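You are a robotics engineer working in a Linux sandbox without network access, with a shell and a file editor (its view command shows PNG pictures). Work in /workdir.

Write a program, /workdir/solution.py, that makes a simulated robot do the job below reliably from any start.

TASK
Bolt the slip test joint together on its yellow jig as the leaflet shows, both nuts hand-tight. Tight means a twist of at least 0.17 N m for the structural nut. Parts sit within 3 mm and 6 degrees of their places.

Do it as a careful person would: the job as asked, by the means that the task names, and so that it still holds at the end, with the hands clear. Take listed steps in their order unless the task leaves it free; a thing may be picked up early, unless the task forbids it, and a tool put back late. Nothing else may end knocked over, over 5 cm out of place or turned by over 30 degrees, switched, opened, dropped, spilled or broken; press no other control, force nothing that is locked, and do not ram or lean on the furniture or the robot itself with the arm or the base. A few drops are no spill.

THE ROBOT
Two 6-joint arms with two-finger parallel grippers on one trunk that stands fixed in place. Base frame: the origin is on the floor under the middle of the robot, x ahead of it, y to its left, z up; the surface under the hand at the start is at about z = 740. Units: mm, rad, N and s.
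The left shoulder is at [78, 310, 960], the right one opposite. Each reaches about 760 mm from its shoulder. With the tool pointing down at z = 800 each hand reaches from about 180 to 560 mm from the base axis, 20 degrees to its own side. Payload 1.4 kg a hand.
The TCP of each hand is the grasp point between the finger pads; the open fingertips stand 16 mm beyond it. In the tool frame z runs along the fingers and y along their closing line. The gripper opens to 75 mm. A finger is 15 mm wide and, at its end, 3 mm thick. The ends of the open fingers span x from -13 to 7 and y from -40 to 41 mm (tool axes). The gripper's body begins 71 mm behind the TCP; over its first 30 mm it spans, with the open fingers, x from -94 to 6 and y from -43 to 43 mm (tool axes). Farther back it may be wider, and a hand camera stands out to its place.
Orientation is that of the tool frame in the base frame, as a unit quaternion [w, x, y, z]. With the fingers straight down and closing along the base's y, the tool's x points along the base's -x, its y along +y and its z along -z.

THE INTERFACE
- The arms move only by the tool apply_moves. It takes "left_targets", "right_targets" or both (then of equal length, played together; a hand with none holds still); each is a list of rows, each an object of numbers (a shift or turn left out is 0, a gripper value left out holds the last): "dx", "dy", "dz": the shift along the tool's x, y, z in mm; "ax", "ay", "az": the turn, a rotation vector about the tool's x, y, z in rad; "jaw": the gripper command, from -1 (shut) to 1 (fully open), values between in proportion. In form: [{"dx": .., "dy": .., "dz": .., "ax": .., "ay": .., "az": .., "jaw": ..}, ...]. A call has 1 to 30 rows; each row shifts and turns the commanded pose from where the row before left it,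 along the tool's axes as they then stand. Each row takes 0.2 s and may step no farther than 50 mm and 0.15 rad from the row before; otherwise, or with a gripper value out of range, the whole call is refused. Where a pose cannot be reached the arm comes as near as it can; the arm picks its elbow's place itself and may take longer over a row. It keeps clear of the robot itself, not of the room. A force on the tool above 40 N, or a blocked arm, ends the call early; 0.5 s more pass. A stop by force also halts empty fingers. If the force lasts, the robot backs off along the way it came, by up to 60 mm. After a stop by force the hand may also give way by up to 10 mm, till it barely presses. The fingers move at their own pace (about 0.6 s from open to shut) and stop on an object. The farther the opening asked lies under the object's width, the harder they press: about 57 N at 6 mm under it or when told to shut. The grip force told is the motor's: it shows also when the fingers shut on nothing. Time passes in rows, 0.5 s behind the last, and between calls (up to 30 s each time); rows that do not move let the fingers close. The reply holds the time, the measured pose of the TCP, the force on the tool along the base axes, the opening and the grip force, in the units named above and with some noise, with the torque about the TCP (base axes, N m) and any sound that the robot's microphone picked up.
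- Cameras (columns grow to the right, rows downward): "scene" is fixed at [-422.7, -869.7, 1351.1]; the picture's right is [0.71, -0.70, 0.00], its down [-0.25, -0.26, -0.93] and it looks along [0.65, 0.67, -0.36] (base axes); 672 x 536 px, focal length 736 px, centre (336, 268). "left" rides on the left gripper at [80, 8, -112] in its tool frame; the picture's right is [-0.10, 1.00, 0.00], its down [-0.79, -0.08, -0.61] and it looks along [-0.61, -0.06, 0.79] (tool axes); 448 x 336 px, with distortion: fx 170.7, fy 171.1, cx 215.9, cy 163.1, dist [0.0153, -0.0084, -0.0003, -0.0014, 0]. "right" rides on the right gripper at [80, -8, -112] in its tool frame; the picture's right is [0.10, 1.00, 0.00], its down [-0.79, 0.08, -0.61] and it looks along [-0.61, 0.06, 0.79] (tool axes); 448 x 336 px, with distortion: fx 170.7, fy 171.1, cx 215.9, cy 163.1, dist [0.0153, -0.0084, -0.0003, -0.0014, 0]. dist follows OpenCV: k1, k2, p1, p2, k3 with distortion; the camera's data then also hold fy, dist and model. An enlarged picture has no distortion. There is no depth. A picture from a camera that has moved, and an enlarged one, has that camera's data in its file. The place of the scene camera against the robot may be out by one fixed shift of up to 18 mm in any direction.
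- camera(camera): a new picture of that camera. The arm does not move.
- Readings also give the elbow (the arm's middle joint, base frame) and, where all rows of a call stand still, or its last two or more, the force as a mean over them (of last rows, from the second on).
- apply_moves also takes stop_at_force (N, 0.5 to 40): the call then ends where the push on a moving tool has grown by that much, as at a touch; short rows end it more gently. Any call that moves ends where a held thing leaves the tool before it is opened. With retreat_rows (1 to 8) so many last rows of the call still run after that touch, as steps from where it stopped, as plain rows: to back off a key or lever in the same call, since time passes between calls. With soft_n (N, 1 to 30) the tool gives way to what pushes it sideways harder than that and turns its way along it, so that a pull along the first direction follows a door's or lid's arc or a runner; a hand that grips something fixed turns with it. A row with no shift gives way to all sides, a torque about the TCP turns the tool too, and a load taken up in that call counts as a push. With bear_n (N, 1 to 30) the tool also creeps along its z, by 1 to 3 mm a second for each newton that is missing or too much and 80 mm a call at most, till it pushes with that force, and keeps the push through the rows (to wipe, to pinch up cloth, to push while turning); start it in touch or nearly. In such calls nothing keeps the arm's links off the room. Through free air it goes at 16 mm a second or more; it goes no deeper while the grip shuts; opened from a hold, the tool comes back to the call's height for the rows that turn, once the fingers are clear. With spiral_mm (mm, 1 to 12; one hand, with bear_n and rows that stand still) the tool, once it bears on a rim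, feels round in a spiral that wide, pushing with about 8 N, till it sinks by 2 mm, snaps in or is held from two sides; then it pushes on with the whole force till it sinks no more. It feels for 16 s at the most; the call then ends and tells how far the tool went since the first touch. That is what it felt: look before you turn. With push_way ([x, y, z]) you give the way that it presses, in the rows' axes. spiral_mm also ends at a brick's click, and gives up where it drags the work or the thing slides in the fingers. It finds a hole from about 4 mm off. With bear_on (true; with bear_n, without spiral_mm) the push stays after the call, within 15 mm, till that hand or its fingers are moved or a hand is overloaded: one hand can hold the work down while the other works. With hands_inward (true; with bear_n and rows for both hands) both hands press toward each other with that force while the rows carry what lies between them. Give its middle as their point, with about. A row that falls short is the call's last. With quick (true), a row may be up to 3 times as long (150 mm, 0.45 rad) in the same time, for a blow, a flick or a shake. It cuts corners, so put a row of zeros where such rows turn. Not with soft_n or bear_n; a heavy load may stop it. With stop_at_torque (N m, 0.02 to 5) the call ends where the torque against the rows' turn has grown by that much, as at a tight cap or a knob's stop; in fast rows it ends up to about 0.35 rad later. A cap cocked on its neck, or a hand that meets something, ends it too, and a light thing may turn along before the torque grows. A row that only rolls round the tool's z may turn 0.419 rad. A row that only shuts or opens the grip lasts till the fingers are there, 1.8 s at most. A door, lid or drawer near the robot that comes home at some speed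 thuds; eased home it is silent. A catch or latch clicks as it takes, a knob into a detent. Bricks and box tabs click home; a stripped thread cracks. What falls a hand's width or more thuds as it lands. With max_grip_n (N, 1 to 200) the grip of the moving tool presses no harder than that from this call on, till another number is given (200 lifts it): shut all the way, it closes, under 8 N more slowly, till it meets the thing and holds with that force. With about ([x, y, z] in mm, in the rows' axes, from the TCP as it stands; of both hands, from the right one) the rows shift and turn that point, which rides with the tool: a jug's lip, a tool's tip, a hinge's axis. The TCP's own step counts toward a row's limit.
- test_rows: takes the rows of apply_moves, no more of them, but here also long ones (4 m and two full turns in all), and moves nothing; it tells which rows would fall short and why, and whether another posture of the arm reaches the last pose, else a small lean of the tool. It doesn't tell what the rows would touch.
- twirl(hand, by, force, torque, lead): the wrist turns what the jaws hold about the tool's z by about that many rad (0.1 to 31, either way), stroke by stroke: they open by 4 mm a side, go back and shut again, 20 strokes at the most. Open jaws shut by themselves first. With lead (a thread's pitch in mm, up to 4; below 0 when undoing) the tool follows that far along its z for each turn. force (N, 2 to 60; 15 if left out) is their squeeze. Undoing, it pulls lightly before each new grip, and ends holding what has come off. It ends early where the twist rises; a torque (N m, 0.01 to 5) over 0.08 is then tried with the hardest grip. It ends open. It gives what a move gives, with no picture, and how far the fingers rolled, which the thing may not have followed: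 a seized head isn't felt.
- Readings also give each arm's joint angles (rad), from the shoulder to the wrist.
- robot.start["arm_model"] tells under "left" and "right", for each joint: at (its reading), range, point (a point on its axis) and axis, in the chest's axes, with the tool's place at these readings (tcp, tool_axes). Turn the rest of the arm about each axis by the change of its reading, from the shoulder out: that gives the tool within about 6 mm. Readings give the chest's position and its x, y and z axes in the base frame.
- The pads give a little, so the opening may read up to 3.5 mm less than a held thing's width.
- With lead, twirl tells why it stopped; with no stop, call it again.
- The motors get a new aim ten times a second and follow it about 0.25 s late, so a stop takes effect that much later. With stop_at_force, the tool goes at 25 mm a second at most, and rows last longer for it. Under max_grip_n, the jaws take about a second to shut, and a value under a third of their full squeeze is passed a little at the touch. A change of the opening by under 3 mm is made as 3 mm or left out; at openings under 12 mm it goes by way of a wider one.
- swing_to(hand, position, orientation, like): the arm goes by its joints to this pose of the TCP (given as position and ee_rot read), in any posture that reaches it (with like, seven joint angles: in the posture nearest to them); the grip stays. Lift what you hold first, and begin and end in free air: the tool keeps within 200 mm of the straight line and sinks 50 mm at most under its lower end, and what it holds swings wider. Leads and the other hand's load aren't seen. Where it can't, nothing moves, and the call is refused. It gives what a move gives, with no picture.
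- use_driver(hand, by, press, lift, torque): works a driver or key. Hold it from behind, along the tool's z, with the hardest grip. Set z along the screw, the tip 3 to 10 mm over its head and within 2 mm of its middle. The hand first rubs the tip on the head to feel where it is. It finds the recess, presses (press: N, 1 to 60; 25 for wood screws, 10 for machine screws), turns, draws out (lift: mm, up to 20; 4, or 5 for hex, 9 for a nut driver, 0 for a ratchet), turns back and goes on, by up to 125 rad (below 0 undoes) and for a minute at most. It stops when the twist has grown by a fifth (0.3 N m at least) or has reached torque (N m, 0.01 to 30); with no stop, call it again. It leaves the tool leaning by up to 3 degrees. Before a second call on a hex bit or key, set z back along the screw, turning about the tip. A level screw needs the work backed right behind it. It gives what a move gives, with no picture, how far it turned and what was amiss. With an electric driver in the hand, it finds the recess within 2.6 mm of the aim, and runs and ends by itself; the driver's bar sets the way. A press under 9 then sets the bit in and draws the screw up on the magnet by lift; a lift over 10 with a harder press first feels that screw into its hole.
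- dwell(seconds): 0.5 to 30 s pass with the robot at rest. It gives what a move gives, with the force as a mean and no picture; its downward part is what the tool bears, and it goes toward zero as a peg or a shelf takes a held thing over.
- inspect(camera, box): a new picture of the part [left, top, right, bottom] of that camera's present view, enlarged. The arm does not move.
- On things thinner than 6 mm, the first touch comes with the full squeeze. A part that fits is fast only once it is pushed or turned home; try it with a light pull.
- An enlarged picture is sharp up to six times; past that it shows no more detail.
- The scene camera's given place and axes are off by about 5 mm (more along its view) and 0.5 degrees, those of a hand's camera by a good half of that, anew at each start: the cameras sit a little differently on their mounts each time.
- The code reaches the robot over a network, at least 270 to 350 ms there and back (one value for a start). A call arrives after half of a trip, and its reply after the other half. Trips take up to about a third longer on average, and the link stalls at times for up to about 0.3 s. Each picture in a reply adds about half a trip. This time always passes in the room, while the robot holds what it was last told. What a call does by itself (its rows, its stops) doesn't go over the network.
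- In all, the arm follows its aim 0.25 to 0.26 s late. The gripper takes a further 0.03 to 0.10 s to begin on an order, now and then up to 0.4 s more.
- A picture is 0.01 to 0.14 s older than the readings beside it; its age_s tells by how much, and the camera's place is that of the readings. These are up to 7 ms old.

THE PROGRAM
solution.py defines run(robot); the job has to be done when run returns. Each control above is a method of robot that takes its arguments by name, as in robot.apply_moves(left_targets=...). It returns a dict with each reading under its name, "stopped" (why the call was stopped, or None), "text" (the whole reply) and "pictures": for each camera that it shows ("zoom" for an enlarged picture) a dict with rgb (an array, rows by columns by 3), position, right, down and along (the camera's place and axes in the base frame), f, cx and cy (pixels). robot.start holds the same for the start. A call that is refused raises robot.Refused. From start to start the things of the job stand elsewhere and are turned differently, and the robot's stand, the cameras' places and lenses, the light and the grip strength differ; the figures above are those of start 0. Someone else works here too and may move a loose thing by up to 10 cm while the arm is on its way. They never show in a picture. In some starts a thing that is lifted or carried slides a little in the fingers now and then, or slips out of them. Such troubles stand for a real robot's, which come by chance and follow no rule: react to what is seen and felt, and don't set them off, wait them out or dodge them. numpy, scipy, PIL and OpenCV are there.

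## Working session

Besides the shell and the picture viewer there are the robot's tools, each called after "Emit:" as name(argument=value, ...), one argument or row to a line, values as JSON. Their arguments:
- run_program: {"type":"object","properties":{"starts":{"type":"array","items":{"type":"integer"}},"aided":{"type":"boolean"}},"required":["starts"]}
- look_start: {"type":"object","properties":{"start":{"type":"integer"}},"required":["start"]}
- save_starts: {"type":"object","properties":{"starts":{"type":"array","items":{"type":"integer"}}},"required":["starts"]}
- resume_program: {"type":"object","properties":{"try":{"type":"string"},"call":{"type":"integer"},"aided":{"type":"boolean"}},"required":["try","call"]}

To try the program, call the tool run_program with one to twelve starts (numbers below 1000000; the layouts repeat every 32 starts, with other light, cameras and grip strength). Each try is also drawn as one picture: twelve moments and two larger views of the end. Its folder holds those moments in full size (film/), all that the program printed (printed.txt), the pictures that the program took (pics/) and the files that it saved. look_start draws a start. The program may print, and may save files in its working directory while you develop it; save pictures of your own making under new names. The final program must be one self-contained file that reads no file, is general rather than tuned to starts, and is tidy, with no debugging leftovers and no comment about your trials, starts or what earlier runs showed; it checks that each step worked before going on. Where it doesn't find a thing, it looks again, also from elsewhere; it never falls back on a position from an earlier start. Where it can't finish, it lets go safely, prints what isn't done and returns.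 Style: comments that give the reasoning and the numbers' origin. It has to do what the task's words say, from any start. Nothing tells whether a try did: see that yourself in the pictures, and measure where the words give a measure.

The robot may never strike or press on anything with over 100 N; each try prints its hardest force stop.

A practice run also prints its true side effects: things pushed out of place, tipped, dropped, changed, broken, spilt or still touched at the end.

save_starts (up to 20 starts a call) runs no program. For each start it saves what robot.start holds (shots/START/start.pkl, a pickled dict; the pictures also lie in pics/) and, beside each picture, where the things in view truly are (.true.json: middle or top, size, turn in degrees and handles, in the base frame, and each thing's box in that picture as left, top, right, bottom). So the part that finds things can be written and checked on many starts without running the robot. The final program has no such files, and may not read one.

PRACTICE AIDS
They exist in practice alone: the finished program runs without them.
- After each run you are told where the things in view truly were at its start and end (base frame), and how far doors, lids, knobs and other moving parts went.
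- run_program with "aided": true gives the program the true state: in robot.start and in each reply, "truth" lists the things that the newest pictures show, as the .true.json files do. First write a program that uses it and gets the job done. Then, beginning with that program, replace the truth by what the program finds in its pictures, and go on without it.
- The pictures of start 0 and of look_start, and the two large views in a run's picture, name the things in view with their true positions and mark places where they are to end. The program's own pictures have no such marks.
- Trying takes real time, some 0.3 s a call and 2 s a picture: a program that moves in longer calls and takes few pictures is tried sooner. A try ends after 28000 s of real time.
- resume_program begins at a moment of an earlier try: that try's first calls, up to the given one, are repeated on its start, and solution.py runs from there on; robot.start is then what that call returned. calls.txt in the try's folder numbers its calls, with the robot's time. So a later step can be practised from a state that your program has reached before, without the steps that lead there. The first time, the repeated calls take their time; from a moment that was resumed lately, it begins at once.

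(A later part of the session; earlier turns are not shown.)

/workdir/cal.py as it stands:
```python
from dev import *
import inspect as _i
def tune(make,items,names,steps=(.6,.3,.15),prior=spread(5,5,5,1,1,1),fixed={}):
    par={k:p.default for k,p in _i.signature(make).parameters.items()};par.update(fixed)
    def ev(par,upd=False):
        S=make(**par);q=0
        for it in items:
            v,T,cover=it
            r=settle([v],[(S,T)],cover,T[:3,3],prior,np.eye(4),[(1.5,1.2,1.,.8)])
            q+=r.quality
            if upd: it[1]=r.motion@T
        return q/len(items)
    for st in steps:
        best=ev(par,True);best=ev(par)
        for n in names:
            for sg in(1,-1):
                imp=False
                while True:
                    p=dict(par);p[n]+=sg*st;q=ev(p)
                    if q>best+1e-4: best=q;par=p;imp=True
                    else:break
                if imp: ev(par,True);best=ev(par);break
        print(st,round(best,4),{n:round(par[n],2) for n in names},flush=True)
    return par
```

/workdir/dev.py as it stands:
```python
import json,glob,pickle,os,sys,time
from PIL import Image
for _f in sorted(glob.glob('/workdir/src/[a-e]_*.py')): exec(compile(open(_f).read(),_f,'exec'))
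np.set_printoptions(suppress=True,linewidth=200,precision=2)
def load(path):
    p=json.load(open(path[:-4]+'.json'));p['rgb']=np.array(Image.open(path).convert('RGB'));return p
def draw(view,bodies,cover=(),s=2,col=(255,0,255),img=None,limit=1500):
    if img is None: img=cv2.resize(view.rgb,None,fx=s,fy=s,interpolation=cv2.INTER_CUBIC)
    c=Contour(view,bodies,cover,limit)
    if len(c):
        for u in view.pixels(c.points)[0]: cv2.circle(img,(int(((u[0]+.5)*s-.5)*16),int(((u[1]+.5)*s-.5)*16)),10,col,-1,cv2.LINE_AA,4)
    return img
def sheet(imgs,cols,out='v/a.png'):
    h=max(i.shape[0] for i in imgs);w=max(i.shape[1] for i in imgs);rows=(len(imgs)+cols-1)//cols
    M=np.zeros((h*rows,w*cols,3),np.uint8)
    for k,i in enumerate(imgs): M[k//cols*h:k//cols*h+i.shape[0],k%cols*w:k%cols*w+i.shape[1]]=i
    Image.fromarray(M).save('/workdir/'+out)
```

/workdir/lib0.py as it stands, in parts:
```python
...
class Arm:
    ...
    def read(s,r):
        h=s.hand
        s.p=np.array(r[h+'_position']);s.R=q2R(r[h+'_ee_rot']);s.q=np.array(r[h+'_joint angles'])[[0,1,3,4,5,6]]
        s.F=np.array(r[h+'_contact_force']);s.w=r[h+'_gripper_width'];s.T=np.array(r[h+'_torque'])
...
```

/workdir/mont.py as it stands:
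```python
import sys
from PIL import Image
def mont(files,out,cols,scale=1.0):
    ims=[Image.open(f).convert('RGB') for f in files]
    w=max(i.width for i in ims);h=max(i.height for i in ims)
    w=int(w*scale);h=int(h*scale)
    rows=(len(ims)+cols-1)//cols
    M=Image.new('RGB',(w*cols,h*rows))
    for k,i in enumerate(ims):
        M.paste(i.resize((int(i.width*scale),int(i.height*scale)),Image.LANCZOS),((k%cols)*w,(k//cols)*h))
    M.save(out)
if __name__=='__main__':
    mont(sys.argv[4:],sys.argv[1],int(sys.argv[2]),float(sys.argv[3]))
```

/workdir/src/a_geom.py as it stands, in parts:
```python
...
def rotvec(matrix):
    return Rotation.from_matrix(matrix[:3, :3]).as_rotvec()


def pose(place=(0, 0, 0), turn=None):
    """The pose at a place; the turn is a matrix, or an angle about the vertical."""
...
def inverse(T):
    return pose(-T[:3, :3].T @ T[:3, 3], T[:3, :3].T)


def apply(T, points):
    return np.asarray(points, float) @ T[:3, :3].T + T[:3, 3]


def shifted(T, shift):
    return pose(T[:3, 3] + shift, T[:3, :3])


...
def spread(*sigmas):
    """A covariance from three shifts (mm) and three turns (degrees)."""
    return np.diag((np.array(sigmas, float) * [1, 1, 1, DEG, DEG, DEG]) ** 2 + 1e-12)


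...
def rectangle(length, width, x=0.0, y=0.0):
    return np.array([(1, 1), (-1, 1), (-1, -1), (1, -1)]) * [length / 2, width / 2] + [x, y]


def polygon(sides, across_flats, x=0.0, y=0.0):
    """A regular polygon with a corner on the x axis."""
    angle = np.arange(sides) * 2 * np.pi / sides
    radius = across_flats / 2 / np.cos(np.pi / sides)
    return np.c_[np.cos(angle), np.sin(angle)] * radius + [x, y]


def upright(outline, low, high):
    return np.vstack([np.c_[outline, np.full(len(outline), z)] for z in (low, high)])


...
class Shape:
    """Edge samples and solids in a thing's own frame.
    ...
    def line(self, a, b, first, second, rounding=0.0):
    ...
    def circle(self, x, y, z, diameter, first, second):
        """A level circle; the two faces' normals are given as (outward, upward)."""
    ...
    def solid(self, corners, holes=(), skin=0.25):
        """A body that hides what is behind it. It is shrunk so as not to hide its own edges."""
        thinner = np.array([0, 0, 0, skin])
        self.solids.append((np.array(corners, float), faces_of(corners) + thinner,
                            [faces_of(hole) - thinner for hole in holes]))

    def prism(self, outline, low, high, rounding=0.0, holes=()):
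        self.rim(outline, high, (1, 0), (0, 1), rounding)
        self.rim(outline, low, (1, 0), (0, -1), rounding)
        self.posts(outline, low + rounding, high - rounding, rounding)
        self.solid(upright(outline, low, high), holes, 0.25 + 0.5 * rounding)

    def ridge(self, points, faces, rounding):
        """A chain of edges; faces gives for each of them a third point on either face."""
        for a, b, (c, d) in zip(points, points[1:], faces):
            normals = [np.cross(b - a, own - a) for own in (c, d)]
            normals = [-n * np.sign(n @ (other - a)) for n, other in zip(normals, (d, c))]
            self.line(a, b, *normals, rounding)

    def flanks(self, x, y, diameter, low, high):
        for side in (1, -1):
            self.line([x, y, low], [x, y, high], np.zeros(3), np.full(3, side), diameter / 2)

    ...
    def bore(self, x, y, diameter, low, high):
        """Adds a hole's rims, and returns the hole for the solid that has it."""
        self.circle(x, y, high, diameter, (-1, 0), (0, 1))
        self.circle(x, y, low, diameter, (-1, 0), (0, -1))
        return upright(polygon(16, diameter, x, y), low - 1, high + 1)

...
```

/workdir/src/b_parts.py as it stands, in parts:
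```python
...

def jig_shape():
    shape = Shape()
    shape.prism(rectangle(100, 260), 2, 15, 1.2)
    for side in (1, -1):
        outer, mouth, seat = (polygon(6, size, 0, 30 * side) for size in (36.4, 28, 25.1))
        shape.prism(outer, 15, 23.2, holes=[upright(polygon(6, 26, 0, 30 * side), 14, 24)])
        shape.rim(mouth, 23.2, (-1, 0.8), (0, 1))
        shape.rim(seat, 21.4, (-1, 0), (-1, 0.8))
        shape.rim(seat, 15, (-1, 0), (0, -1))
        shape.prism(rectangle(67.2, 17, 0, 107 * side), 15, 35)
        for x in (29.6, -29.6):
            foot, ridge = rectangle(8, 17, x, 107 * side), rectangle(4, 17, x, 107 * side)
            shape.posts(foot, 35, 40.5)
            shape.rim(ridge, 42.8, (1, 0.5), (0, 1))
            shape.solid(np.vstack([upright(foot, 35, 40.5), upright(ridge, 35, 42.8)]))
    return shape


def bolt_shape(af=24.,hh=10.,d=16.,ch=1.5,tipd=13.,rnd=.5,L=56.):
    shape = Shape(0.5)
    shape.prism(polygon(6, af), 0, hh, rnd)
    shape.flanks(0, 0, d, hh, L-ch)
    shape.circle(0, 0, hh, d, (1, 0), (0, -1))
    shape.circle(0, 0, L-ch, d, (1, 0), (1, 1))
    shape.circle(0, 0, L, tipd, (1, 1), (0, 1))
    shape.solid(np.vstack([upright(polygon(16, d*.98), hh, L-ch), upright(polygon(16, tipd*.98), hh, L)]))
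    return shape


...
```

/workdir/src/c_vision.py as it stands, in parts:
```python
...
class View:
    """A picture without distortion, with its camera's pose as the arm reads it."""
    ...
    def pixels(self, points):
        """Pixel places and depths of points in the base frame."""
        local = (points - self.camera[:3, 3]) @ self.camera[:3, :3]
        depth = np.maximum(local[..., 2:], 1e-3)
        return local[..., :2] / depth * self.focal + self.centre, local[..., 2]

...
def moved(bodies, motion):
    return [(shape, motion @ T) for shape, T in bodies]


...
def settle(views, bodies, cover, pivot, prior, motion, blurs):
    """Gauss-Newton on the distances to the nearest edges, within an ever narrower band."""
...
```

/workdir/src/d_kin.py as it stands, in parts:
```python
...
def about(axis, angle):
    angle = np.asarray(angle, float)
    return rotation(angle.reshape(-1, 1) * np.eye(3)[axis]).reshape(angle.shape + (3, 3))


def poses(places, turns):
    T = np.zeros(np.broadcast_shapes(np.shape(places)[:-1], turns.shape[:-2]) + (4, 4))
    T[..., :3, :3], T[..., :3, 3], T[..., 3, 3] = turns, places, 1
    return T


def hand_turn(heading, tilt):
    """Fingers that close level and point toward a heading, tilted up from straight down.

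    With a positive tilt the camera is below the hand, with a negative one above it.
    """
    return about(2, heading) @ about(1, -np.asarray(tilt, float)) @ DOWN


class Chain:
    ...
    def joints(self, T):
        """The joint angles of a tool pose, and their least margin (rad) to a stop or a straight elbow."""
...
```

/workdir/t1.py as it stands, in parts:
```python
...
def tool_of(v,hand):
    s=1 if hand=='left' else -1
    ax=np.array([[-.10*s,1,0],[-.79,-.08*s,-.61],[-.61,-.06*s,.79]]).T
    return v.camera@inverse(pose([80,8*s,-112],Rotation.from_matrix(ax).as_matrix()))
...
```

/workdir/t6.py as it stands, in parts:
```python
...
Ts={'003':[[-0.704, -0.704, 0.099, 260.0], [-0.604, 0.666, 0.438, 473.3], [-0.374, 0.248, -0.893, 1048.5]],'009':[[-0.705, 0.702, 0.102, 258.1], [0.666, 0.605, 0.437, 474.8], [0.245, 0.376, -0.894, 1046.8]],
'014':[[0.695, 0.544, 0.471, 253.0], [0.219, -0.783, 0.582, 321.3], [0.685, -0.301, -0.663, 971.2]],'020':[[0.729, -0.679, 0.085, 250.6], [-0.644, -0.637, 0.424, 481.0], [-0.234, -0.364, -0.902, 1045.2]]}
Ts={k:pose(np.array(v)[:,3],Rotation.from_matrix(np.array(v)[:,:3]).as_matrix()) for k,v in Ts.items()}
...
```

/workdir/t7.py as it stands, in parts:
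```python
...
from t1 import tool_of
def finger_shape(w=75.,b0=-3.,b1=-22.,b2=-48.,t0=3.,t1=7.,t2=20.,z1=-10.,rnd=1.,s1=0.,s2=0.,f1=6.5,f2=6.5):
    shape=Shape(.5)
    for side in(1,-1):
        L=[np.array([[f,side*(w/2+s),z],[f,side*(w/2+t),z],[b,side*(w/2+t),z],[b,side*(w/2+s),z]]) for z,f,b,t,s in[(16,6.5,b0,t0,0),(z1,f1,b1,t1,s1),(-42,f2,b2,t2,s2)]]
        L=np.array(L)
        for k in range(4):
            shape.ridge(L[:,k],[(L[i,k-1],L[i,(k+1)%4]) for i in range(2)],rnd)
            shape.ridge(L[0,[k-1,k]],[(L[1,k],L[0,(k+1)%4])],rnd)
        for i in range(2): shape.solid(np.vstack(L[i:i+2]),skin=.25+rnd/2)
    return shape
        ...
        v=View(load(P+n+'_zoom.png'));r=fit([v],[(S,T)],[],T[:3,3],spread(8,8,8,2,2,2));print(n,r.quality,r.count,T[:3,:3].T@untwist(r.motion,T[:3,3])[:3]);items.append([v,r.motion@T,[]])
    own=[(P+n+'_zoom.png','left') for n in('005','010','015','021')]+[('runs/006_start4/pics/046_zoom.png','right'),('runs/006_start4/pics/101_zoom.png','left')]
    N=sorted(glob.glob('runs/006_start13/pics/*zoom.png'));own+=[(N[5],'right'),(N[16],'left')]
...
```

View /workdir/v/a.png

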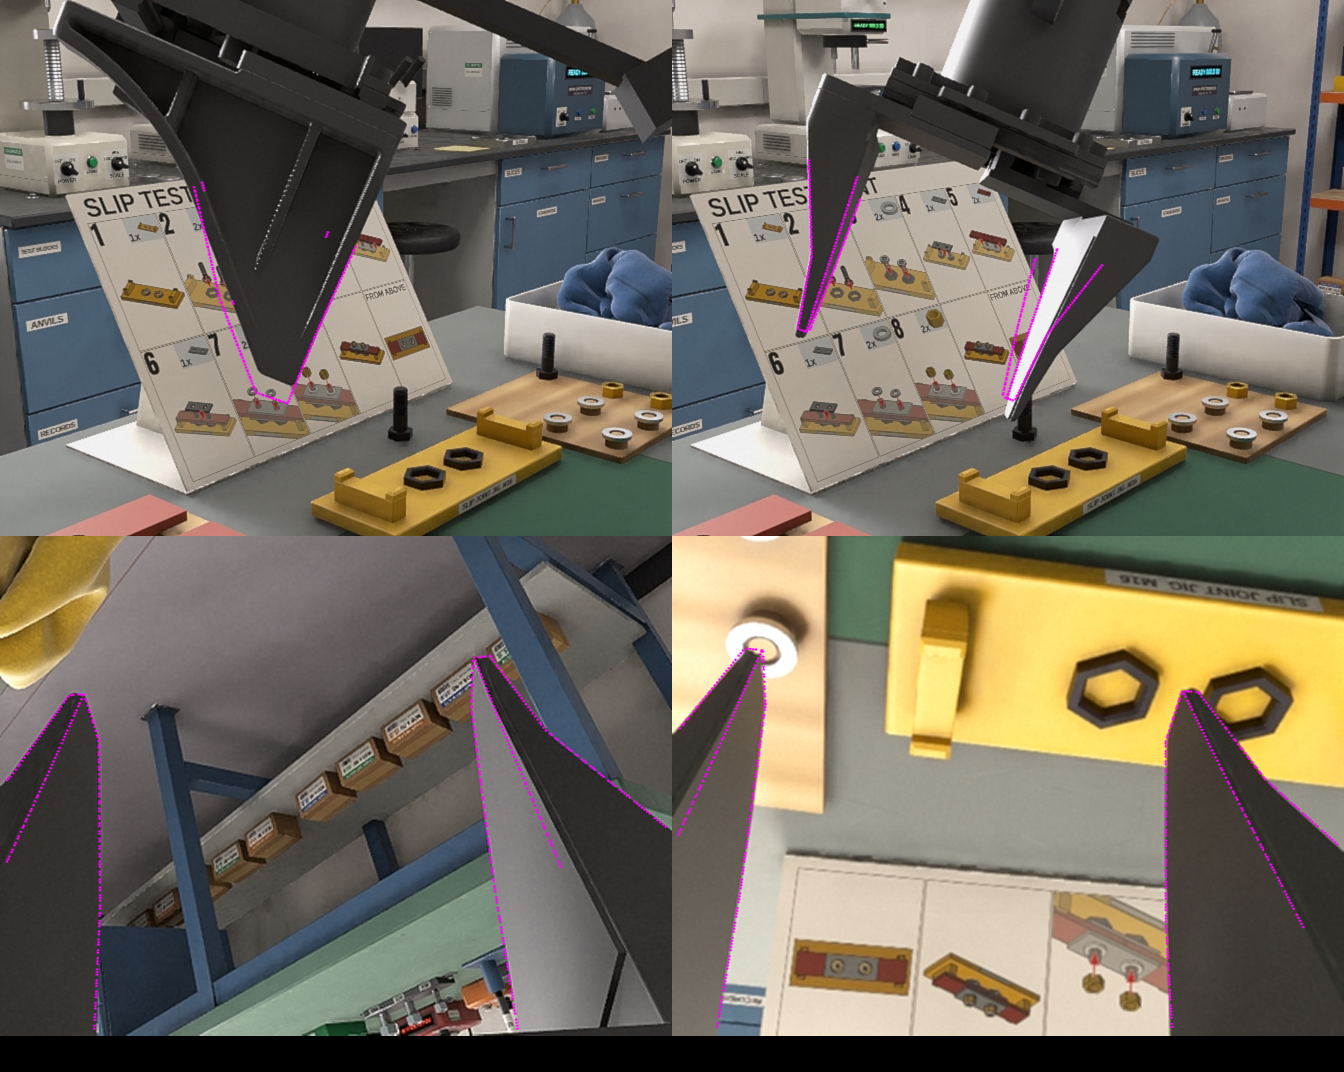

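```bash
cd /workdir; cat > t8.py <<'E'
from t6 import *
from t7 import finger_shape
v=View(load(P+'003_zoom.png'));T=Ts['003']
s=8;lo,hi,zlo,zhi=-70,20,-60,30
A,Z=np.meshgrid(np.arange(lo,hi,1/s),np.arange(zlo,zhi,1/s))
img=cv2.remap(v.rgb,v.pixels(apply(T,np.stack([A,A*0-42,Z],-1)))[0].astype(np.float32),None,cv2.INTER_CUBIC)
img=np.uint8(255*(img/255)**.6)
for g in range(-100,100,10):
    cv2.line(img,((g-lo)*s,0),((g-lo)*s,999),(0,255,255));cv2.putText(img,str(g),((g-lo)*s+2,12),0,.4,(255,255,0))
    cv2.line(img,(0,(g-zlo)*s),(999,(g-zlo)*s),(0,255,255));cv2.putText(img,str(g),(2,(g-zlo)*s-2),0,.4,(255,255,0))
sheet([img],1)
E
python t8.py
```

```text
(no output)
```

View /workdir/v/a.png

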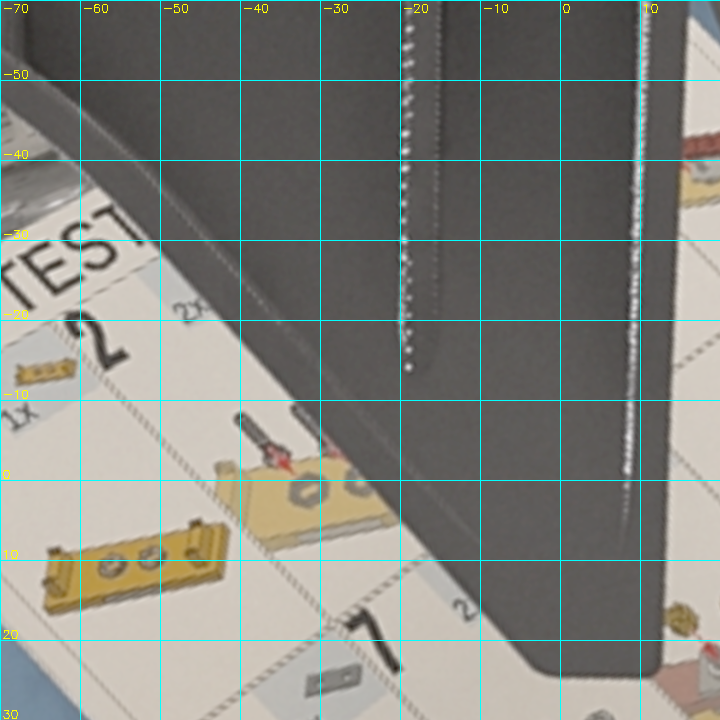

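```bash
cd /workdir; sed -i 's/b0=-3.,b1=-22.,b2=-48.,t0=3.,t1=7.,t2=20.,z1=-10./b0=-8.5,b1=-32.,b2=-61.,t0=3.,t1=7.,t2=19.,z1=-10./; s/;print(f,r.quality.*\[:3\]);items/;items/; s/^    own=\[(P+n/    own=[(P+n/; s/(N\[16\],.left.)/("runs\/006_start13\/pics\/102_zoom.png","left")/' t7.py; ls runs/006_start13/pics | grep zoom.png | tr '\n' ' '; python t7.py
```

```text
007_zoom.png 013_zoom.png 029_zoom.png 032_zoom.png 043_zoom.png 046_zoom.png 047_zoom.png 048_zoom.png 049_zoom.png 050_zoom.png 053_zoom.png 055_zoom.png 063_zoom.png 068_zoom.png 084_zoom.png 088_zoom.png 099_zoom.png 101_zoom.png 102_zoom.png 104_zoom.png 105_zoom.png 106_zoom.png 108_zoom.png 111_zoom.png 117_zoom.png 003 0.804531529666533 452 [ 1.51 -5.14  1.56]
009 0.632024093058765 384 [-1.58 -2.64 -2.24]
014 0.7999246721651042 508 [-18.36  -0.77  -2.58]
020 0.6111031879957017 481 [ 2.79 -0.39  0.02]
1.0 0.6594 {'b0': -8.5, 'b1': -31.0, 'b2': -61.0, 't0': 4.0, 't1': 7.0, 't2': 18.0, 'z1': -10.0, 'rnd': 1.0, 's1': 0.0, 's2': 1.0, 'f1': 6.5, 'f2': 5.5}
0.5 0.7043 {'b0': -8.5, 'b1': -31.0, 'b2': -59.5, 't0': 4.0, 't1': 7.0, 't2': 18.0, 'z1': -10.5, 'rnd': 1.0, 's1': 0.0, 's2': 1.0, 'f1': 6.0, 'f2': 5.0}
0.25 0.7168 {'b0': -8.25, 'b1': -31.0, 'b2': -59.25, 't0': 3.75, 't1': 7.0, 't2': 17.75, 'z1': -10.75, 'rnd': 1.0, 's1': 0.0, 's2': 1.0, 'f1': 6.0, 'f2': 5.0}
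[ 0.65 -2.77 -2.9 ] [ 0.61 -4.56  0.15]
[ 0.74 -2.91 -3.12] [ 0.59 -4.43 -0.19]
[ 0.49 -2.89 -3.  ] [ 0.54 -4.69 -0.19]
[ 0.73 -1.73 -3.05] [ 1.79 -3.74  1.91]
[ 1.86 -1.75 -4.25] [-0.26 -5.14  0.33]
[ 0.72 -2.85 -3.12] [ 0.61 -4.55 -0.07]
[  6.64   0.18 -11.36] [-0.45 -4.75 -0.04]
[-4.49 -2.1   2.77] [-1.88 -1.6   0.52]
```

```bash
cd /workdir; cat > t9.py <<'E'
from cal import *
from t1 import tool_of
from t7 import finger_shape
own=[('runs/008_start4/pics/005_zoom.png','left'),('runs/008_start4/pics/015_zoom.png','left'),('runs/006_start4/pics/046_zoom.png','right'),('runs/006_start13/pics/046_zoom.png','right'),('runs/006_start13/pics/101_zoom.png','left')]
items=[];S=finger_shape()
for f,h in own:
    v=View(load(f));T=tool_of(v,h);r=fit([v],[(S,T)],[],T[:3,3],spread(3,3,4,.01,.01,.01));items.append([v,r.motion@T,[]]);print(r.quality)
par=tune(finger_shape,items,'b1 b2 t1 t2 z1 b0 s1 s2 f1 f2 rnd t0'.split(),steps=(1.,.5,.25,.25),prior=spread(3,3,3,.001,.001,.001))
for (f,h),(v,T,_) in zip(own,items):
    T0=tool_of(v,h);d=inverse(T0)@T;print(d[:3,3],rotvec(d)/DEG)
S=finger_shape(**par)
sheet([draw(v,[(S,T)],s=672/v.size[0]) for v,T,_ in [items[i] for i in(0,2,3,4)]],2)
out=[]
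for s in range(32):
    st=pickle.load(open(f'shots/{s}/start.pkl','rb'))
    for h in('left','right'):
        v=View(st['pictures'][h]);T=tool_of(v,h);r=fit([v],[(S,T)],[],T[:3,3],spread(4,4,5,.01,.01,.01))
        out.append(np.r_[(inverse(T)@r.motion@T)[:3,3],r.quality])
out=np.array(out);print(out[[8,9,26,27]]);print(np.median(out,0),out.mean(0),out.std(0),out[:,3].min())
E
python t9.py
```

```text
0.43016467968663785
0.44545146150502696
0.40255352027800334
0.42226715123930186
0.39564289134908665
1.0 0.5944 {'b1': -27.0, 'b2': -45.0, 't1': 7.0, 't2': 20.0, 'z1': -10.0, 'b0': -6.5, 's1': 0.0, 's2': 0.0, 'f1': 6.5, 'f2': 6.5, 'rnd': 1.0, 't0': 3.0}
0.5 0.6298 {'b1': -26.5, 'b2': -45.0, 't1': 7.5, 't2': 20.5, 'z1': -10.5, 'b0': -6.5, 's1': 0.0, 's2': 0.5, 'f1': 7.0, 'f2': 6.5, 'rnd': 1.0, 't0': 3.0}
0.25 0.6438 {'b1': -26.5, 'b2': -45.5, 't1': 7.25, 't2': 20.25, 'z1': -10.75, 'b0': -6.0, 's1': 0.0, 's2': 0.5, 'f1': 7.25, 'f2': 6.5, 'rnd': 1.0, 't0': 3.0}
0.25 0.647 {'b1': -26.5, 'b2': -45.25, 't1': 7.25, 't2': 20.5, 'z1': -10.75, 'b0': -5.75, 's1': 0.0, 's2': 0.5, 'f1': 7.25, 'f2': 6.5, 'rnd': 1.0, 't0': 3.25}
[-0.29 -2.87 -1.04] [ 0. -0. -0.]
[-0.49 -2.81 -0.95] [ 0. -0. -0.]
[ 0.91 -1.9  -2.49] [ 0. -0. -0.]
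[ 5.68  0.21 -9.7 ] [ 0. -0. -0.]
[-3.43 -0.9   1.58] [ 0. -0. -0.]
[[-0.11 -2.68 -1.58  0.73]
 [ 1.08 -1.96 -3.22  0.71]
 [-3.1  -0.82  0.36  0.7 ]
 [ 5.61  0.24 -9.78  0.72]]
[-0.33  0.24 -1.08  0.71] [-0.12  0.13 -1.01  0.71] [2.33 2.07 2.78 0.03] 0.6414787283045299
```

```bash
cd /workdir; cat > t10.py <<'E'
from cal import *
from t1 import tool_of
def finger_shape(w=75.,b0=-8.5,b1=-32.,b2=-61.,t0=3.,t1=7.25,t2=20.,z1=-10.5,rnd=1.,s0=0.,s1=0.,s2=0.,f1=6.5,f2=6.5,g=0.,e1=0.,e2=0.):
    shape=Shape(.5);w+=g
    for side in(1,-1):
        L=[np.array([[f,side*(w/2+e),z],[f,side*(w/2+t),z],[b,side*(w/2+max(t,s+1)),z],[b,side*(w/2+s),z]]) for z,f,b,t,s,e in[(16,6.5,b0,t0,s0,0),(z1,f1,b1,t1,s1,e1),(-42,f2,b2,t2,s2,e2)]]
        L=np.array(L)
        for k in range(4):
            shape.ridge(L[:,k],[(L[i,k-1],L[i,(k+1)%4]) for i in range(2)],rnd)
            shape.ridge(L[0,[k-1,k]],[(L[1,k],L[0,(k+1)%4])],rnd)
        for i in range(2): shape.solid(np.vstack(L[i:i+2]),skin=.25+rnd/2)
    return shape
if __name__=='__main__':
    from t7 import finger_shape as F7
    par={'b1': -26.5, 'b2': -45.25, 't1': 7.25, 't2': 20.5, 'z1': -10.75, 'b0': -5.75, 's1': 0.0, 's2': 0.5, 'f1': 7.25, 'f2': 6.5, 'rnd': 1.0, 't0': 3.25}
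    ims=[]
    for s,ns,h in((4,('046','052','055'),'right'),(13,('101','108','111'),'left')):
        v=View(load(f'runs/006_start{s}/pics/{ns[0]}_zoom.png'));T=tool_of(v,h);r=fit([v],[(F7(**par),T)],[],T[:3,3],spread(3,3,4,.01,.01,.01));M=inverse(v.camera)@r.motion@T
        for n,w in zip(ns[1:],(26.25,0)):
            v=View(load(f'runs/006_start{s}/pics/{n}_zoom.png'));ims.append(draw(v,[(F7(w,**par),v.camera@M)],s=1.25,limit=300))
    sheet(ims,2)
E
python t10.py; grep -n "jaw\|w " runs/006_start4/printed.txt | sed -n 16,20p | cut -c1-200
```

```text
35:right t44.5 cmd [490. -30. 860.] err [-4.3 -2.2 -4.5] rot [-0.4  0.3  0.4] F [-0.3 -0.2 -1.9] T [-0.08 -0.03  0.06] w 75.0 None [] 3.5s
38:right t49.1 cmd [ 420. -100.  930.] err [-1.9 -0.6 -2.6] rot [ 0.1  0.4 -0.2] F [ 1.7  0.8 -1.4] T [ 0.02  0.05 -0.01] w 75.0 None [] 4.9s
42:right t53.9 cmd [ 420. -100.  930.] err [-0.7 -0.1 -1.1] rot [ 0.   0.1 -0.2] F [2.4 1.  0.8] T [ 0.04  0.06 -0.01] w 26.4 None [] 3.3s
44:right t56.5 cmd [ 420. -100.  930.] err [-1.2 -0.4 -1.6] rot [-0.1  0.3 -0.2] F [-1.6 -0.9 -1.5] T [ 0.02 -0.01  0.01] w 0.0 None [] 4.3s
46:right t60.5 cmd [ 270. -450. 1000.] err [0.2 2.1 2.5] rot [-0.2 -0.5 -0.5] F [-4.9  3.  -2.6] T [ 0.   -0.08 -0.07] w 75.0 None [] 5.6s
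```

View /workdir/v/a.png

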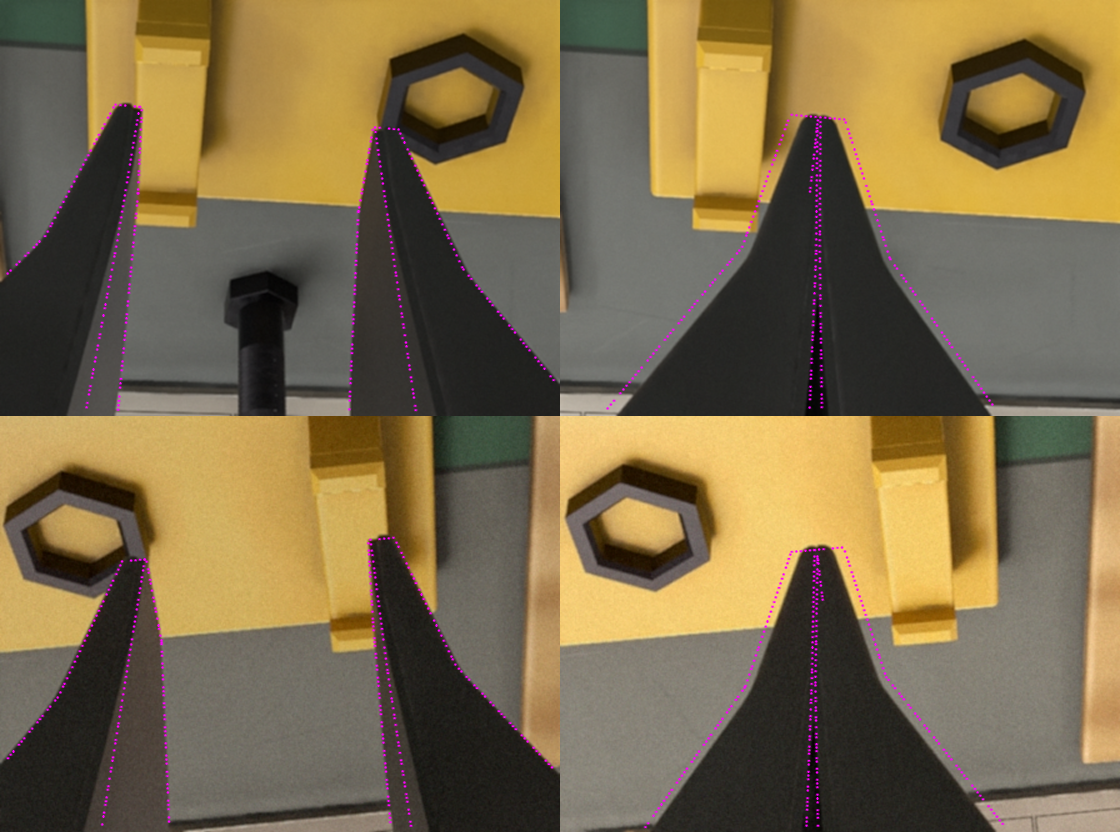

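```bash
cd /workdir; cat > t11.py <<'E'
from cal import *
from t1 import tool_of
def fshape(w,p):
    shape=Shape(.5)
    for side in(1,-1):
        L=[]
        for z,t in[(16,p['t0']),(p['z1'],p['t1']),(-42,p['t2'])]:
            e=p['toe']*(16-z)/58;b=p['b0']-p['sl']*(16-z)/58;f=6.5+p['fs']*(16-z)/58
            L.append([[f,side*(w/2+e),z],[f,side*(w/2+t),z],[b,side*(w/2+t),z],[b,side*(w/2+e),z]])
        L=np.array(L)
        for k in range(4):
            shape.ridge(L[:,k],[(L[i,k-1],L[i,(k+1)%4]) for i in range(2)],p['rnd'])
            shape.ridge(L[0,[k-1,k]],[(L[1,k],L[0,(k+1)%4])],p['rnd'])
        for i in range(2): shape.solid(np.vstack(L[i:i+2]),skin=.25+p['rnd']/2)
    return shape
cams=[]
for s,ns,h in((4,('046','052'),'right'),(4,('101','108'),'left'),(13,('046','053'),'right'),(13,('101','108'),'left')):
    vs=[View(load(f'runs/006_start{s}/pics/{n}_zoom.png')) for n in ns];M=inverse(tool_of(vs[0],h))@vs[0].camera
    vs[0].camera=M;vs[1].camera=shifted(M,[0,5000,0]);cams.append([vs,np.eye(4)])
p=dict(t0=3.,t1=7.25,t2=20.,z1=-10.5,toe=2.5,b0=-8.5,sl=53.,fs=0.,rnd=1.,g=0.)
def bodies(p): return [(fshape(75+p['g'],p),np.eye(4)),(fshape(26.3+p['g'],p),pose([0,5000,0]))]
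pr=spread(4,4,5,1e-5,1e-5,1e-5)
for c in cams: c[1]=fit(c[0],bodies(p),[],np.zeros(3),pr).motion
def ev(p,upd=False):
    B=bodies(p);q=0
    for c in cams:
        r=settle(c[0],B,[],np.zeros(3),pr,c[1],[(2,1.5,1.2,1.)]);q+=r.quality/4
        if upd:c[1]=r.motion
    return q
for st in(1,.5,.25,.25):
    best=ev(p,True);best=ev(p)
    for n in p:
        for sg in(1,-1):
            imp=False
            while True:
                p2=dict(p);p2[n]+=sg*st*(3 if n=='sl' else 1);q=ev(p2)
                if q>best+1e-4:best=q;p=p2;imp=True
                else:break
            if imp: ev(p,True);best=ev(p);break
    print(best,p,[c[1][:3,3] for c in cams])
sheet([draw(v,moved(bodies(p),c[1]),s=1.25,limit=300) for c in(cams[0],cams[3]) for v in c[0]],2)
S=fshape(75+p['g'],p);out=[]
for s in range(32):
    st=pickle.load(open(f'shots/{s}/start.pkl','rb'))
    for h in('left','right'):
        v=View(st['pictures'][h]);T=tool_of(v,h);r=fit([v],[(S,T)],[],T[:3,3],spread(4,4,5,.01,.01,.01))
        out.append(np.r_[(inverse(T)@r.motion@T)[:3,3],r.quality])
out=np.array(out);print(out[[9,8,27,26]]);print(np.median(out,0),out.mean(0),out.std(0),out[:,3].min())
E
python t11.py
```

```text
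0.5379381605821492 {'t0': 3.0, 't1': 7.25, 't2': 20.0, 'z1': -9.5, 'toe': 3.5, 'b0': -8.5, 'sl': 53.0, 'fs': 0.0, 'rnd': 1.0, 'g': 0.0} [array([ 1.15, -1.81, -2.31]), array([-0.18, -3.01, -0.7 ]), array([ 6.22,  0.13, -9.96]), array([-3.18, -1.01,  1.96])]
0.5776365274234561 {'t0': 3.0, 't1': 7.75, 't2': 20.5, 'z1': -11.0, 'toe': 3.5, 'b0': -8.0, 'sl': 54.5, 'fs': 0.0, 'rnd': 1.0, 'g': 0.0} [array([ 1.08, -1.8 , -2.38]), array([-0.37, -2.99, -0.71]), array([ 6.16,  0.13, -9.89]), array([-3.34, -1.02,  2.04])]
0.5870579204465578 {'t0': 3.0, 't1': 7.75, 't2': 20.5, 'z1': -10.75, 'toe': 3.5, 'b0': -7.75, 'sl': 54.5, 'fs': 0.0, 'rnd': 0.75, 'g': 0.0} [array([ 1.04, -1.79, -2.81]), array([-0.46, -2.96, -1.07]), array([  6.05,   0.17, -10.16]), array([-3.51, -1.01,  1.84])]
0.5902107218077471 {'t0': 3.0, 't1': 7.75, 't2': 20.5, 'z1': -11.0, 'toe': 3.5, 'b0': -7.5, 'sl': 54.5, 'fs': 0.25, 'rnd': 0.75, 'g': 0.0} [array([ 0.93, -1.8 , -2.67]), array([-0.52, -2.97, -1.03]), array([  5.96,   0.16, -10.05]), array([-3.57, -1.01,  1.89])]
[[  0.88  -1.63  -3.28   0.71]
 [ -0.61  -2.94  -1.27   0.75]
 [  5.51   0.58 -10.13   0.75]
 [ -3.66  -1.03   0.88   0.71]]
[-0.59  0.47 -1.13  0.72] [-0.38  0.13 -1.    0.72] [2.4  2.08 2.93 0.03] 0.6355670487787508
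```

```bash
cd /workdir; python - <<'E'
s=open('src/b_parts.py').read()
s=s[:s.index('def bolt_shape')]+'''def bolt_shape():
    shape = Shape(0.5)
    shape.prism(polygon(6, 24), 0, 10, 1.1)
    shape.flanks(0, 0, 15.9, 10, 53.3)
    shape.circle(0, 0, 10, 15.9, (1, 0), (0, -1))
    shape.circle(0, 0, 53.3, 15.9, (1, 0), (1, 1))
    shape.circle(0, 0, 55.3, 12.7, (1, 1), (0, 1))
    shape.solid(np.vstack([upright(polygon(16, 15.6), 10, 53.3), upright(polygon(16, 12.5), 10, 55.3)]))
    return shape


def washer_shape():
    shape = Shape(0.5)
    shape.rod(0, 0, 30, 0, 4, [shape.bore(0, 0, 16.7, 0, 4)])
    return shape


def nut_shape():
    shape = Shape(0.5)
    shape.prism(polygon(6, 24), 0, 13, 0.7, [shape.bore(0, 0, 16.8, 0, 13)])
    return shape


def plate_shape(length, thickness, holes):
    shape = Shape(0.7)
    shape.prism(rectangle(50, length), 0, thickness, 0, [shape.bore(0, y, 18.5, 0, thickness) for y in holes])
    return shape


def rack_shape():
    shape = Shape(1.5)
    shape.prism(rectangle(300, 170), 0, 7.8, 1)
    for y in (36, -36):
        shape.prism(rectangle(279, 10, 0, y), 7.8, 18)
    return shape


def tray_shape():
    shape = Shape(1.0)
    shape.prism(rectangle(220, 190), 0, 7.8, 1)
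    for x, y in PEDESTALS:
        shape.rod(x, y, 22.7, 7.8, 18)
    return shape


# Cross-sections of a finger in tool axes, from its tip up: z, the x of its front and back edge, and
# how far its inner and outer face lie beyond half the opening. The tips meet first.
FINGER = np.array([(16, 6.5, -7.5, 0, 3), (-11, 6.5, -33, 1.6, 7.7), (-42, 6.5, -62, 3.5, 20.5),
                   (-71, 6.5, -105, 5, 26)])


def finger_rings(opening, side):
    return np.array([[(x, side * (opening / 2 + y), z)
                      for x, y in ((front, inner), (front, outer), (back, outer), (back, inner))]
                     for z, front, back, inner, outer in FINGER])


def fingers_shape(opening):
    shape = Shape(0.5)
    for side in (1, -1):
        rings = finger_rings(opening, side)
        for k in range(4):
            shape.ridge(rings[:3, k], [(ring[k - 1], ring[k - 3]) for ring in rings[:2]], 0.75)
            shape.ridge(rings[0, [k - 1, k]], [(rings[1, k], rings[0, k - 3])], 0.75)
        for low, high in zip(rings, rings[1:]):
            shape.solid(np.vstack([low, high]), skin=0.6)
    return shape


def fingers_cover(opening):
    """The fingers as something that only hides; swollen, lest their edges pass for a part's."""
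    shape = Shape()
    for side in (1, -1):
        rings = finger_rings(opening, side)
        for low, high in zip(rings, rings[1:]):
            shape.solid(np.vstack([low, high]), skin=-0.5)
    shape.solid(upright(rectangle(100, 86, -44), -101, -71))
    return shape
'''
s=s.replace('def jig_shape():','PEDESTALS = [(x, y) for x in (-90, -20) for y in (70, 0)]\n\n\ndef jig_shape():')
open('src/b_parts.py','w').write(s)
E
cat > t12.py <<'E'
from dev import *
st=pickle.load(open('shots/0/start.pkl','rb'));C=Chain(st,'left')
def best(p,heads,tilts,lean=0):
    H,Tt=np.meshgrid(np.array(heads)*DEG,np.array(tilts)*DEG,indexing='ij');R=hand_turn(H,Tt)@about(0,lean*DEG)
    T=poses(np.array(p)-R@[0,0,12],R);q,m=C.joints(T)
    return m
print('plates on rack: margin by tilt');ts=[-30,-20,-10,0,10,20,30,40,50,55]
for x,y in((505,250),(585,250),(590,380),(585,140),(670,250)):
    for h in(-90,90): print(x,y,h,best([x,y,762],[h],ts)[0])
print('far plate yawed')
for x,y in((670,250),(672,380),(670,140)):
    for h in(-70,-60,-50,-40,40,50,60): print(x,y,h,best([x,y,762],[h],[30,35,40,45,50,55])[0])
print('jig')
for y in(160,100,50,0,-50,-62,-100,-112,-162):
    print(y,best([550,y,780],[-90],ts)[0],best([550,y,780],[90],ts[:4])[0])
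E
python t12.py
```

```text
plates on rack: margin by tilt
505 250 -90 [0.39 0.51 0.59 0.65 0.63 0.56 0.49 0.4  0.29 0.22]
505 250 90 [ 0.66  0.61  0.54  0.48  0.4   0.32  0.23  0.12 -0.02 -0.1 ]
585 250 -90 [-0.25 -0.15 -0.06 -0.    0.26  0.3   0.29  0.22 -0.02 -0.07]
585 250 90 [-0.01  0.26  0.29  0.28  0.23 -0.   -0.07 -0.24 -0.46 -0.6 ]
590 380 -90 [ 0.06  0.24  0.25  0.18 -0.02 -0.09 -0.21 -0.4  -0.65 -0.8 ]
590 380 90 [-0.4  -0.27 -0.17 -0.09 -0.02  0.2   0.28  0.26  0.05 -0.03]
585 140 -90 [-0.76 -0.52 -0.37 -0.24 -0.12 -0.03  0.3   0.45  0.51  0.52]
585 140 90 [ 0.42  0.37  0.26 -0.03 -0.13 -0.26 -0.48 -0.75 -1.07 -1.25]
670 250 -90 [-0.95 -0.85 -0.76 -0.7  -0.66 -0.63 -0.63 -0.66 -0.72 -0.76]
670 250 90 [-0.71 -0.66 -0.64 -0.64 -0.66 -0.7  -0.77 -0.9  -1.12 -1.25]
far plate yawed
670 250 -70 [-0.36 -0.3  -0.24 -0.19 -0.14 -0.1 ]
670 250 -60 [-0.24 -0.15 -0.06  0.19  0.43  0.58]
670 250 -50 [-0.13 -0.02  0.42  0.62  0.77  0.81]
670 250 -40 [-0.05  0.41  0.65  0.82  0.96  0.94]
670 250 40 [-0.13 -0.01  0.44  0.64  0.78  0.81]
670 250 50 [-0.23 -0.14 -0.05  0.25  0.46  0.6 ]
670 250 60 [-0.35 -0.29 -0.23 -0.17 -0.13 -0.08]
672 380 -70 [-0.57 -0.55 -0.53 -0.52 -0.52 -0.53]
672 380 -60 [-0.43 -0.37 -0.32 -0.28 -0.24 -0.2 ]
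672 380 -50 [-0.3  -0.22 -0.14 -0.06  0.13  0.39]
672 380 -40 [-0.2  -0.08  0.2   0.49  0.66  0.78]
672 380 40 [-0.07  0.37  0.64  0.81  0.95  0.98]
672 380 50 [-0.15 -0.03  0.42  0.63  0.78  0.84]
672 380 60 [-0.25 -0.15 -0.06  0.25  0.48  0.62]
670 140 -70 [-0.39 -0.3  -0.21 -0.12 -0.05  0.23]
670 140 -60 [-0.28 -0.17 -0.05  0.32  0.55  0.7 ]
670 140 -50 [-0.2  -0.06  0.37  0.62  0.79  0.91]
670 140 -40 [-0.13  0.19  0.57  0.77  0.93  0.97]
670 140 40 [-0.38 -0.29 -0.2  -0.11 -0.03  0.29]
670 140 50 [-0.51 -0.44 -0.38 -0.32 -0.27 -0.22]
670 140 60 [-0.64 -0.61 -0.59 -0.57 -0.55 -0.55]
jig
160 [-0.45 -0.23 -0.06  0.24  0.39  0.5   0.57  0.62  0.59  0.56] [0.46 0.41 0.35 0.3 ]
100 [-0.78 -0.51 -0.28 -0.13  0.15  0.44  0.59  0.7   0.68  0.59] [0.32 0.28 0.23 0.18]
50 [-1.09 -0.79 -0.51 -0.32 -0.15  0.09  0.53  0.73  0.71  0.62] [ 0.21  0.18  0.14 -0.  ]
0 [-1.43 -1.09 -0.77 -0.55 -0.35 -0.16  0.11  0.56  0.74  0.66] [ 0.1   0.08 -0.01 -0.17]
-50 [-1.8  -1.43 -1.08 -0.82 -0.58 -0.36 -0.16  0.18  0.6   0.7 ] [ 0.01 -0.03 -0.21 -0.44]
-62 [-1.9  -1.52 -1.16 -0.89 -0.65 -0.42 -0.21 -0.02  0.54  0.67] [-0.02 -0.09 -0.28 -0.52]
-100 [-2.21 -1.81 -1.42 -1.13 -0.86 -0.6  -0.37 -0.16  0.23  0.48] [-0.12 -0.29 -0.5  -0.75]
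-112 [-2.32 -1.91 -1.5  -1.2  -0.93 -0.67 -0.43 -0.21 -0.01  0.38] [-0.18 -0.35 -0.57 -0.83]
-162 [-2.77 -2.33 -1.89 -1.56 -1.25 -0.95 -0.68 -0.43 -0.21 -0.11] [-0.46 -0.65 -0.89 -1.18]
```

```bash
cd /workdir; cat > truth.py <<'E'
import json,glob,numpy as np
def truth(s):
    out={}
    for f in glob.glob(f'/workdir/shots/{s}/pics/*.true.json'):
        d=json.load(open(f));d=d if isinstance(d,list) else d.get('things',d)
        for t in d: out[(t['name'],tuple(t.get('centre',t.get('top'))))]=t
    return list(out.values())
if __name__=='__main__':
    print(truth(0)[0])
    for s in range(32):
        T=truth(s);g=lambda n:[t for t in T if n in t['name']]
        jy=g('jig')[0]['centre'][1] if g('jig') else np.nan
        f=lambda n:' '.join('(%d,%d%s)'%(t['centre'][0],t['centre'][1]-(jy if jy==jy else 0),'' if n!='structural bolt' else ',%d'%t['centre'][2]) for t in g(n))
        print(s,jy,'bolt',f('structural bolt'),'nut',f('nut'),'tray',f('bolt board'),'tub',f('tub'),'rack',f('plate board'))
E
python truth.py
```

```text
{'name': 'cover plate', 'centre': [425.0, 186.0, 761.0], 'size': [116.0, 50.0, 6.0], 'yaw': -91.0, 'tilt': 0, 'foot_top_z': [758.0, 764.0], 'box': [90, 141, 144, 160]}
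0 nan bolt (360,-270,768) (722,-269,750) nut (494,-373) (539,-373) tray (568,-307) tub (605,-538) rack 
1 50.0 bolt (759,-262,768) (724,-343,768) nut (497,-333) (581,-330) tray  tub (605,-488) rack (555,243)
2 nan bolt (716,-390,750) (403,-299,768) nut (490,-375) (580,-375) tray (560,-305) tub (605,-538) rack 
3 nan bolt (655,-309,776) (383,-313,768) nut (488,-404) (564,-429) tray (548,-359) tub  rack (548,196)
4 0.0 bolt (664,-72,768) (644,-331,776) nut (490,-325) (550,-323) tray  tub (605,-488) rack (551,286)
5 0.0 bolt (784,-279,768) (649,-61,768) nut (488,-331) (578,-327) tray  tub (605,-488) rack (547,276)
6 nan bolt (649,-361,776) (411,-407,768) nut (495,-425) (584,-419) tray (560,-350) tub  rack 
7 nan bolt (634,150,768) (389,-301,768) nut (490,-325) (580,-325) tray  tub (605,-488) rack (547,282)
8 nan bolt (726,-264,768) (369,-160,768) nut (524,-277) (580,-271) tray  tub (605,-438) rack (546,303)
9 nan bolt (386,-224,768) (641,-179,776) nut (490,-325) (572,-334) tray (560,-255) tub (605,-488) rack 
10 0.0 bolt (751,-278,768) (665,-204,776) nut (507,-317) (592,-334) tray  tub (605,-488) rack (545,300)
11 nan bolt (659,-67,768) (409,-305,768) nut (504,-328) (579,-312) tray  tub (605,-488) rack (548,280)
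12 nan bolt (396,-277,768) (416,-207,768) nut (500,-267) (590,-267) tray (570,-197) tub (605,-438) rack 
13 0.0 bolt (376,-303,768) (629,-309,776) nut (514,-311) (562,-319) tray  tub (605,-488) rack (546,243)
14 nan bolt (658,-91,768) (403,-347,768) nut (490,-325) (544,-313) tray (560,-255) tub (605,-488) rack 
15 nan bolt (403,-443,768) (657,-117,768) nut (527,-376) (574,-369) tray (553,-299) tub (605,-538) rack 
16 0.0 bolt (793,-226,768) (410,-283,768) nut (490,-325) (580,-325) tray  tub (605,-488) rack (551,276)
17 50.0 bolt (666,-81,768) (704,-244,768) nut (521,-322) (567,-331) tray  tub (605,-488) rack (554,275)
18 nan bolt (665,-92,768) (373,-283,768) nut (528,-311) (580,-325) tray (560,-255) tub (605,-488) rack 
19 nan bolt (638,-93,768) (660,-270,776) nut (514,-330) (566,-326) tray (559,-254) tub (605,-488) rack 
20 0.0 bolt (733,-263,768) (655,-116,768) nut (527,-324) (580,-325) tray  tub (605,-488) rack (550,269)
21 nan bolt (638,-82,768) (365,-165,768) nut (490,-275) (580,-275) tray  tub (605,-438) rack (558,285)
22 nan bolt (747,-245,768) (655,-277,776) nut (491,-284) (580,-275) tray  tub (605,-438) rack (553,310)
23 100.0 bolt (409,-227,768) (634,-170,776) nut (500,-330) (580,-325) tray  tub (605,-488) rack (547,255)
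24 nan bolt (464,-409,776) (731,-396,750) nut (543,-426) (585,-421) tray (569,-350) tub (605,-588) rack 
25 nan bolt (644,-341,776) (380,-318,768) nut (490,-325) (580,-325) tray (560,-255) tub (605,-488) rack 
26 0.0 bolt (625,-342,776) (702,-267,768) nut (490,-325) (580,-325) tray  tub (605,-488) rack (551,275)
27 50.0 bolt (647,-105,768) (772,-239,768) nut (489,-330) (579,-327) tray  tub (605,-488) rack (555,265)
28 nan bolt (677,121,768) (661,-276,776) nut (486,-262) (534,-270) tray (558,-194) tub (605,-438) rack 
29 0.0 bolt (657,121,768) (649,-332,776) nut (496,-314) (539,-323) tray  tub (605,-488) rack (548,287)
30 0.0 bolt (609,-187,776) (655,-74,768) nut (490,-325) (566,-331) tray  tub (605,-488) rack (553,247)
31 nan bolt (659,-128,768) (458,-391,776) nut (534,-380) (580,-375) tray  tub (605,-538) rack (545,209)
```

```bash
cd /workdir; python - <<'E'
from truth import *
names={}
for s in range(32):
    for t in truth(s): names.setdefault(t['name'],[]).append((s,t))
print({k:len(v) for k,v in names.items()})
for k,v in names.items():
    if 'leaf' in k or 'card' in k or 'instr' in k:
        for s,t in v: print(s,{a:b for a,b in t.items() if a not in('box','name')})
    if 'tub' in k or 'dust' in k: print(v[0][1])
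E
python mont.py v/a.png 2 1 runs/006_start4/pics/004_right.png runs/006_start4/pics/059_left.png runs/006_start13/pics/004_right.png runs/006_start1/pics/004_right.png
```

```text
{'cover plate': 64, 'pull plate': 64, 'structural bolt': 64, 'hardened washer': 128, 'structural nut': 64, 'yellow duster': 19, 'blue t-shirt': 30, 'laundry tub': 30, 'bolt board': 13, 'plate board': 20, 'slip joint jig': 13}
{'name': 'yellow duster', 'centre': [503.0, 485.0, 756.0], 'corners': [[430.0, 553.0, 741.0], [413.0, 478.0, 747.0], [565.0, 422.0, 757.0], [593.0, 554.0, 747.0]], 'top_z': 802.0, 'own_corners': [[500.0, 458.0, 740.0], [565.0, 422.0, 757.0], [562.0, 546.0, 711.0], [425.0, 505.0, 741.0]], 'lies_open': 0.24, 'box': [208, 135, 263, 190]}
{'name': 'laundry tub', 'centre': [605.0, -538.0, 780.0], 'size': [210.0, 290.0, 80.0], 'yaw': -90.0, 'tilt': 0, 'foot_top_z': [740.0, 820.0], 'box': [-27, 207, -4, 245]}
```

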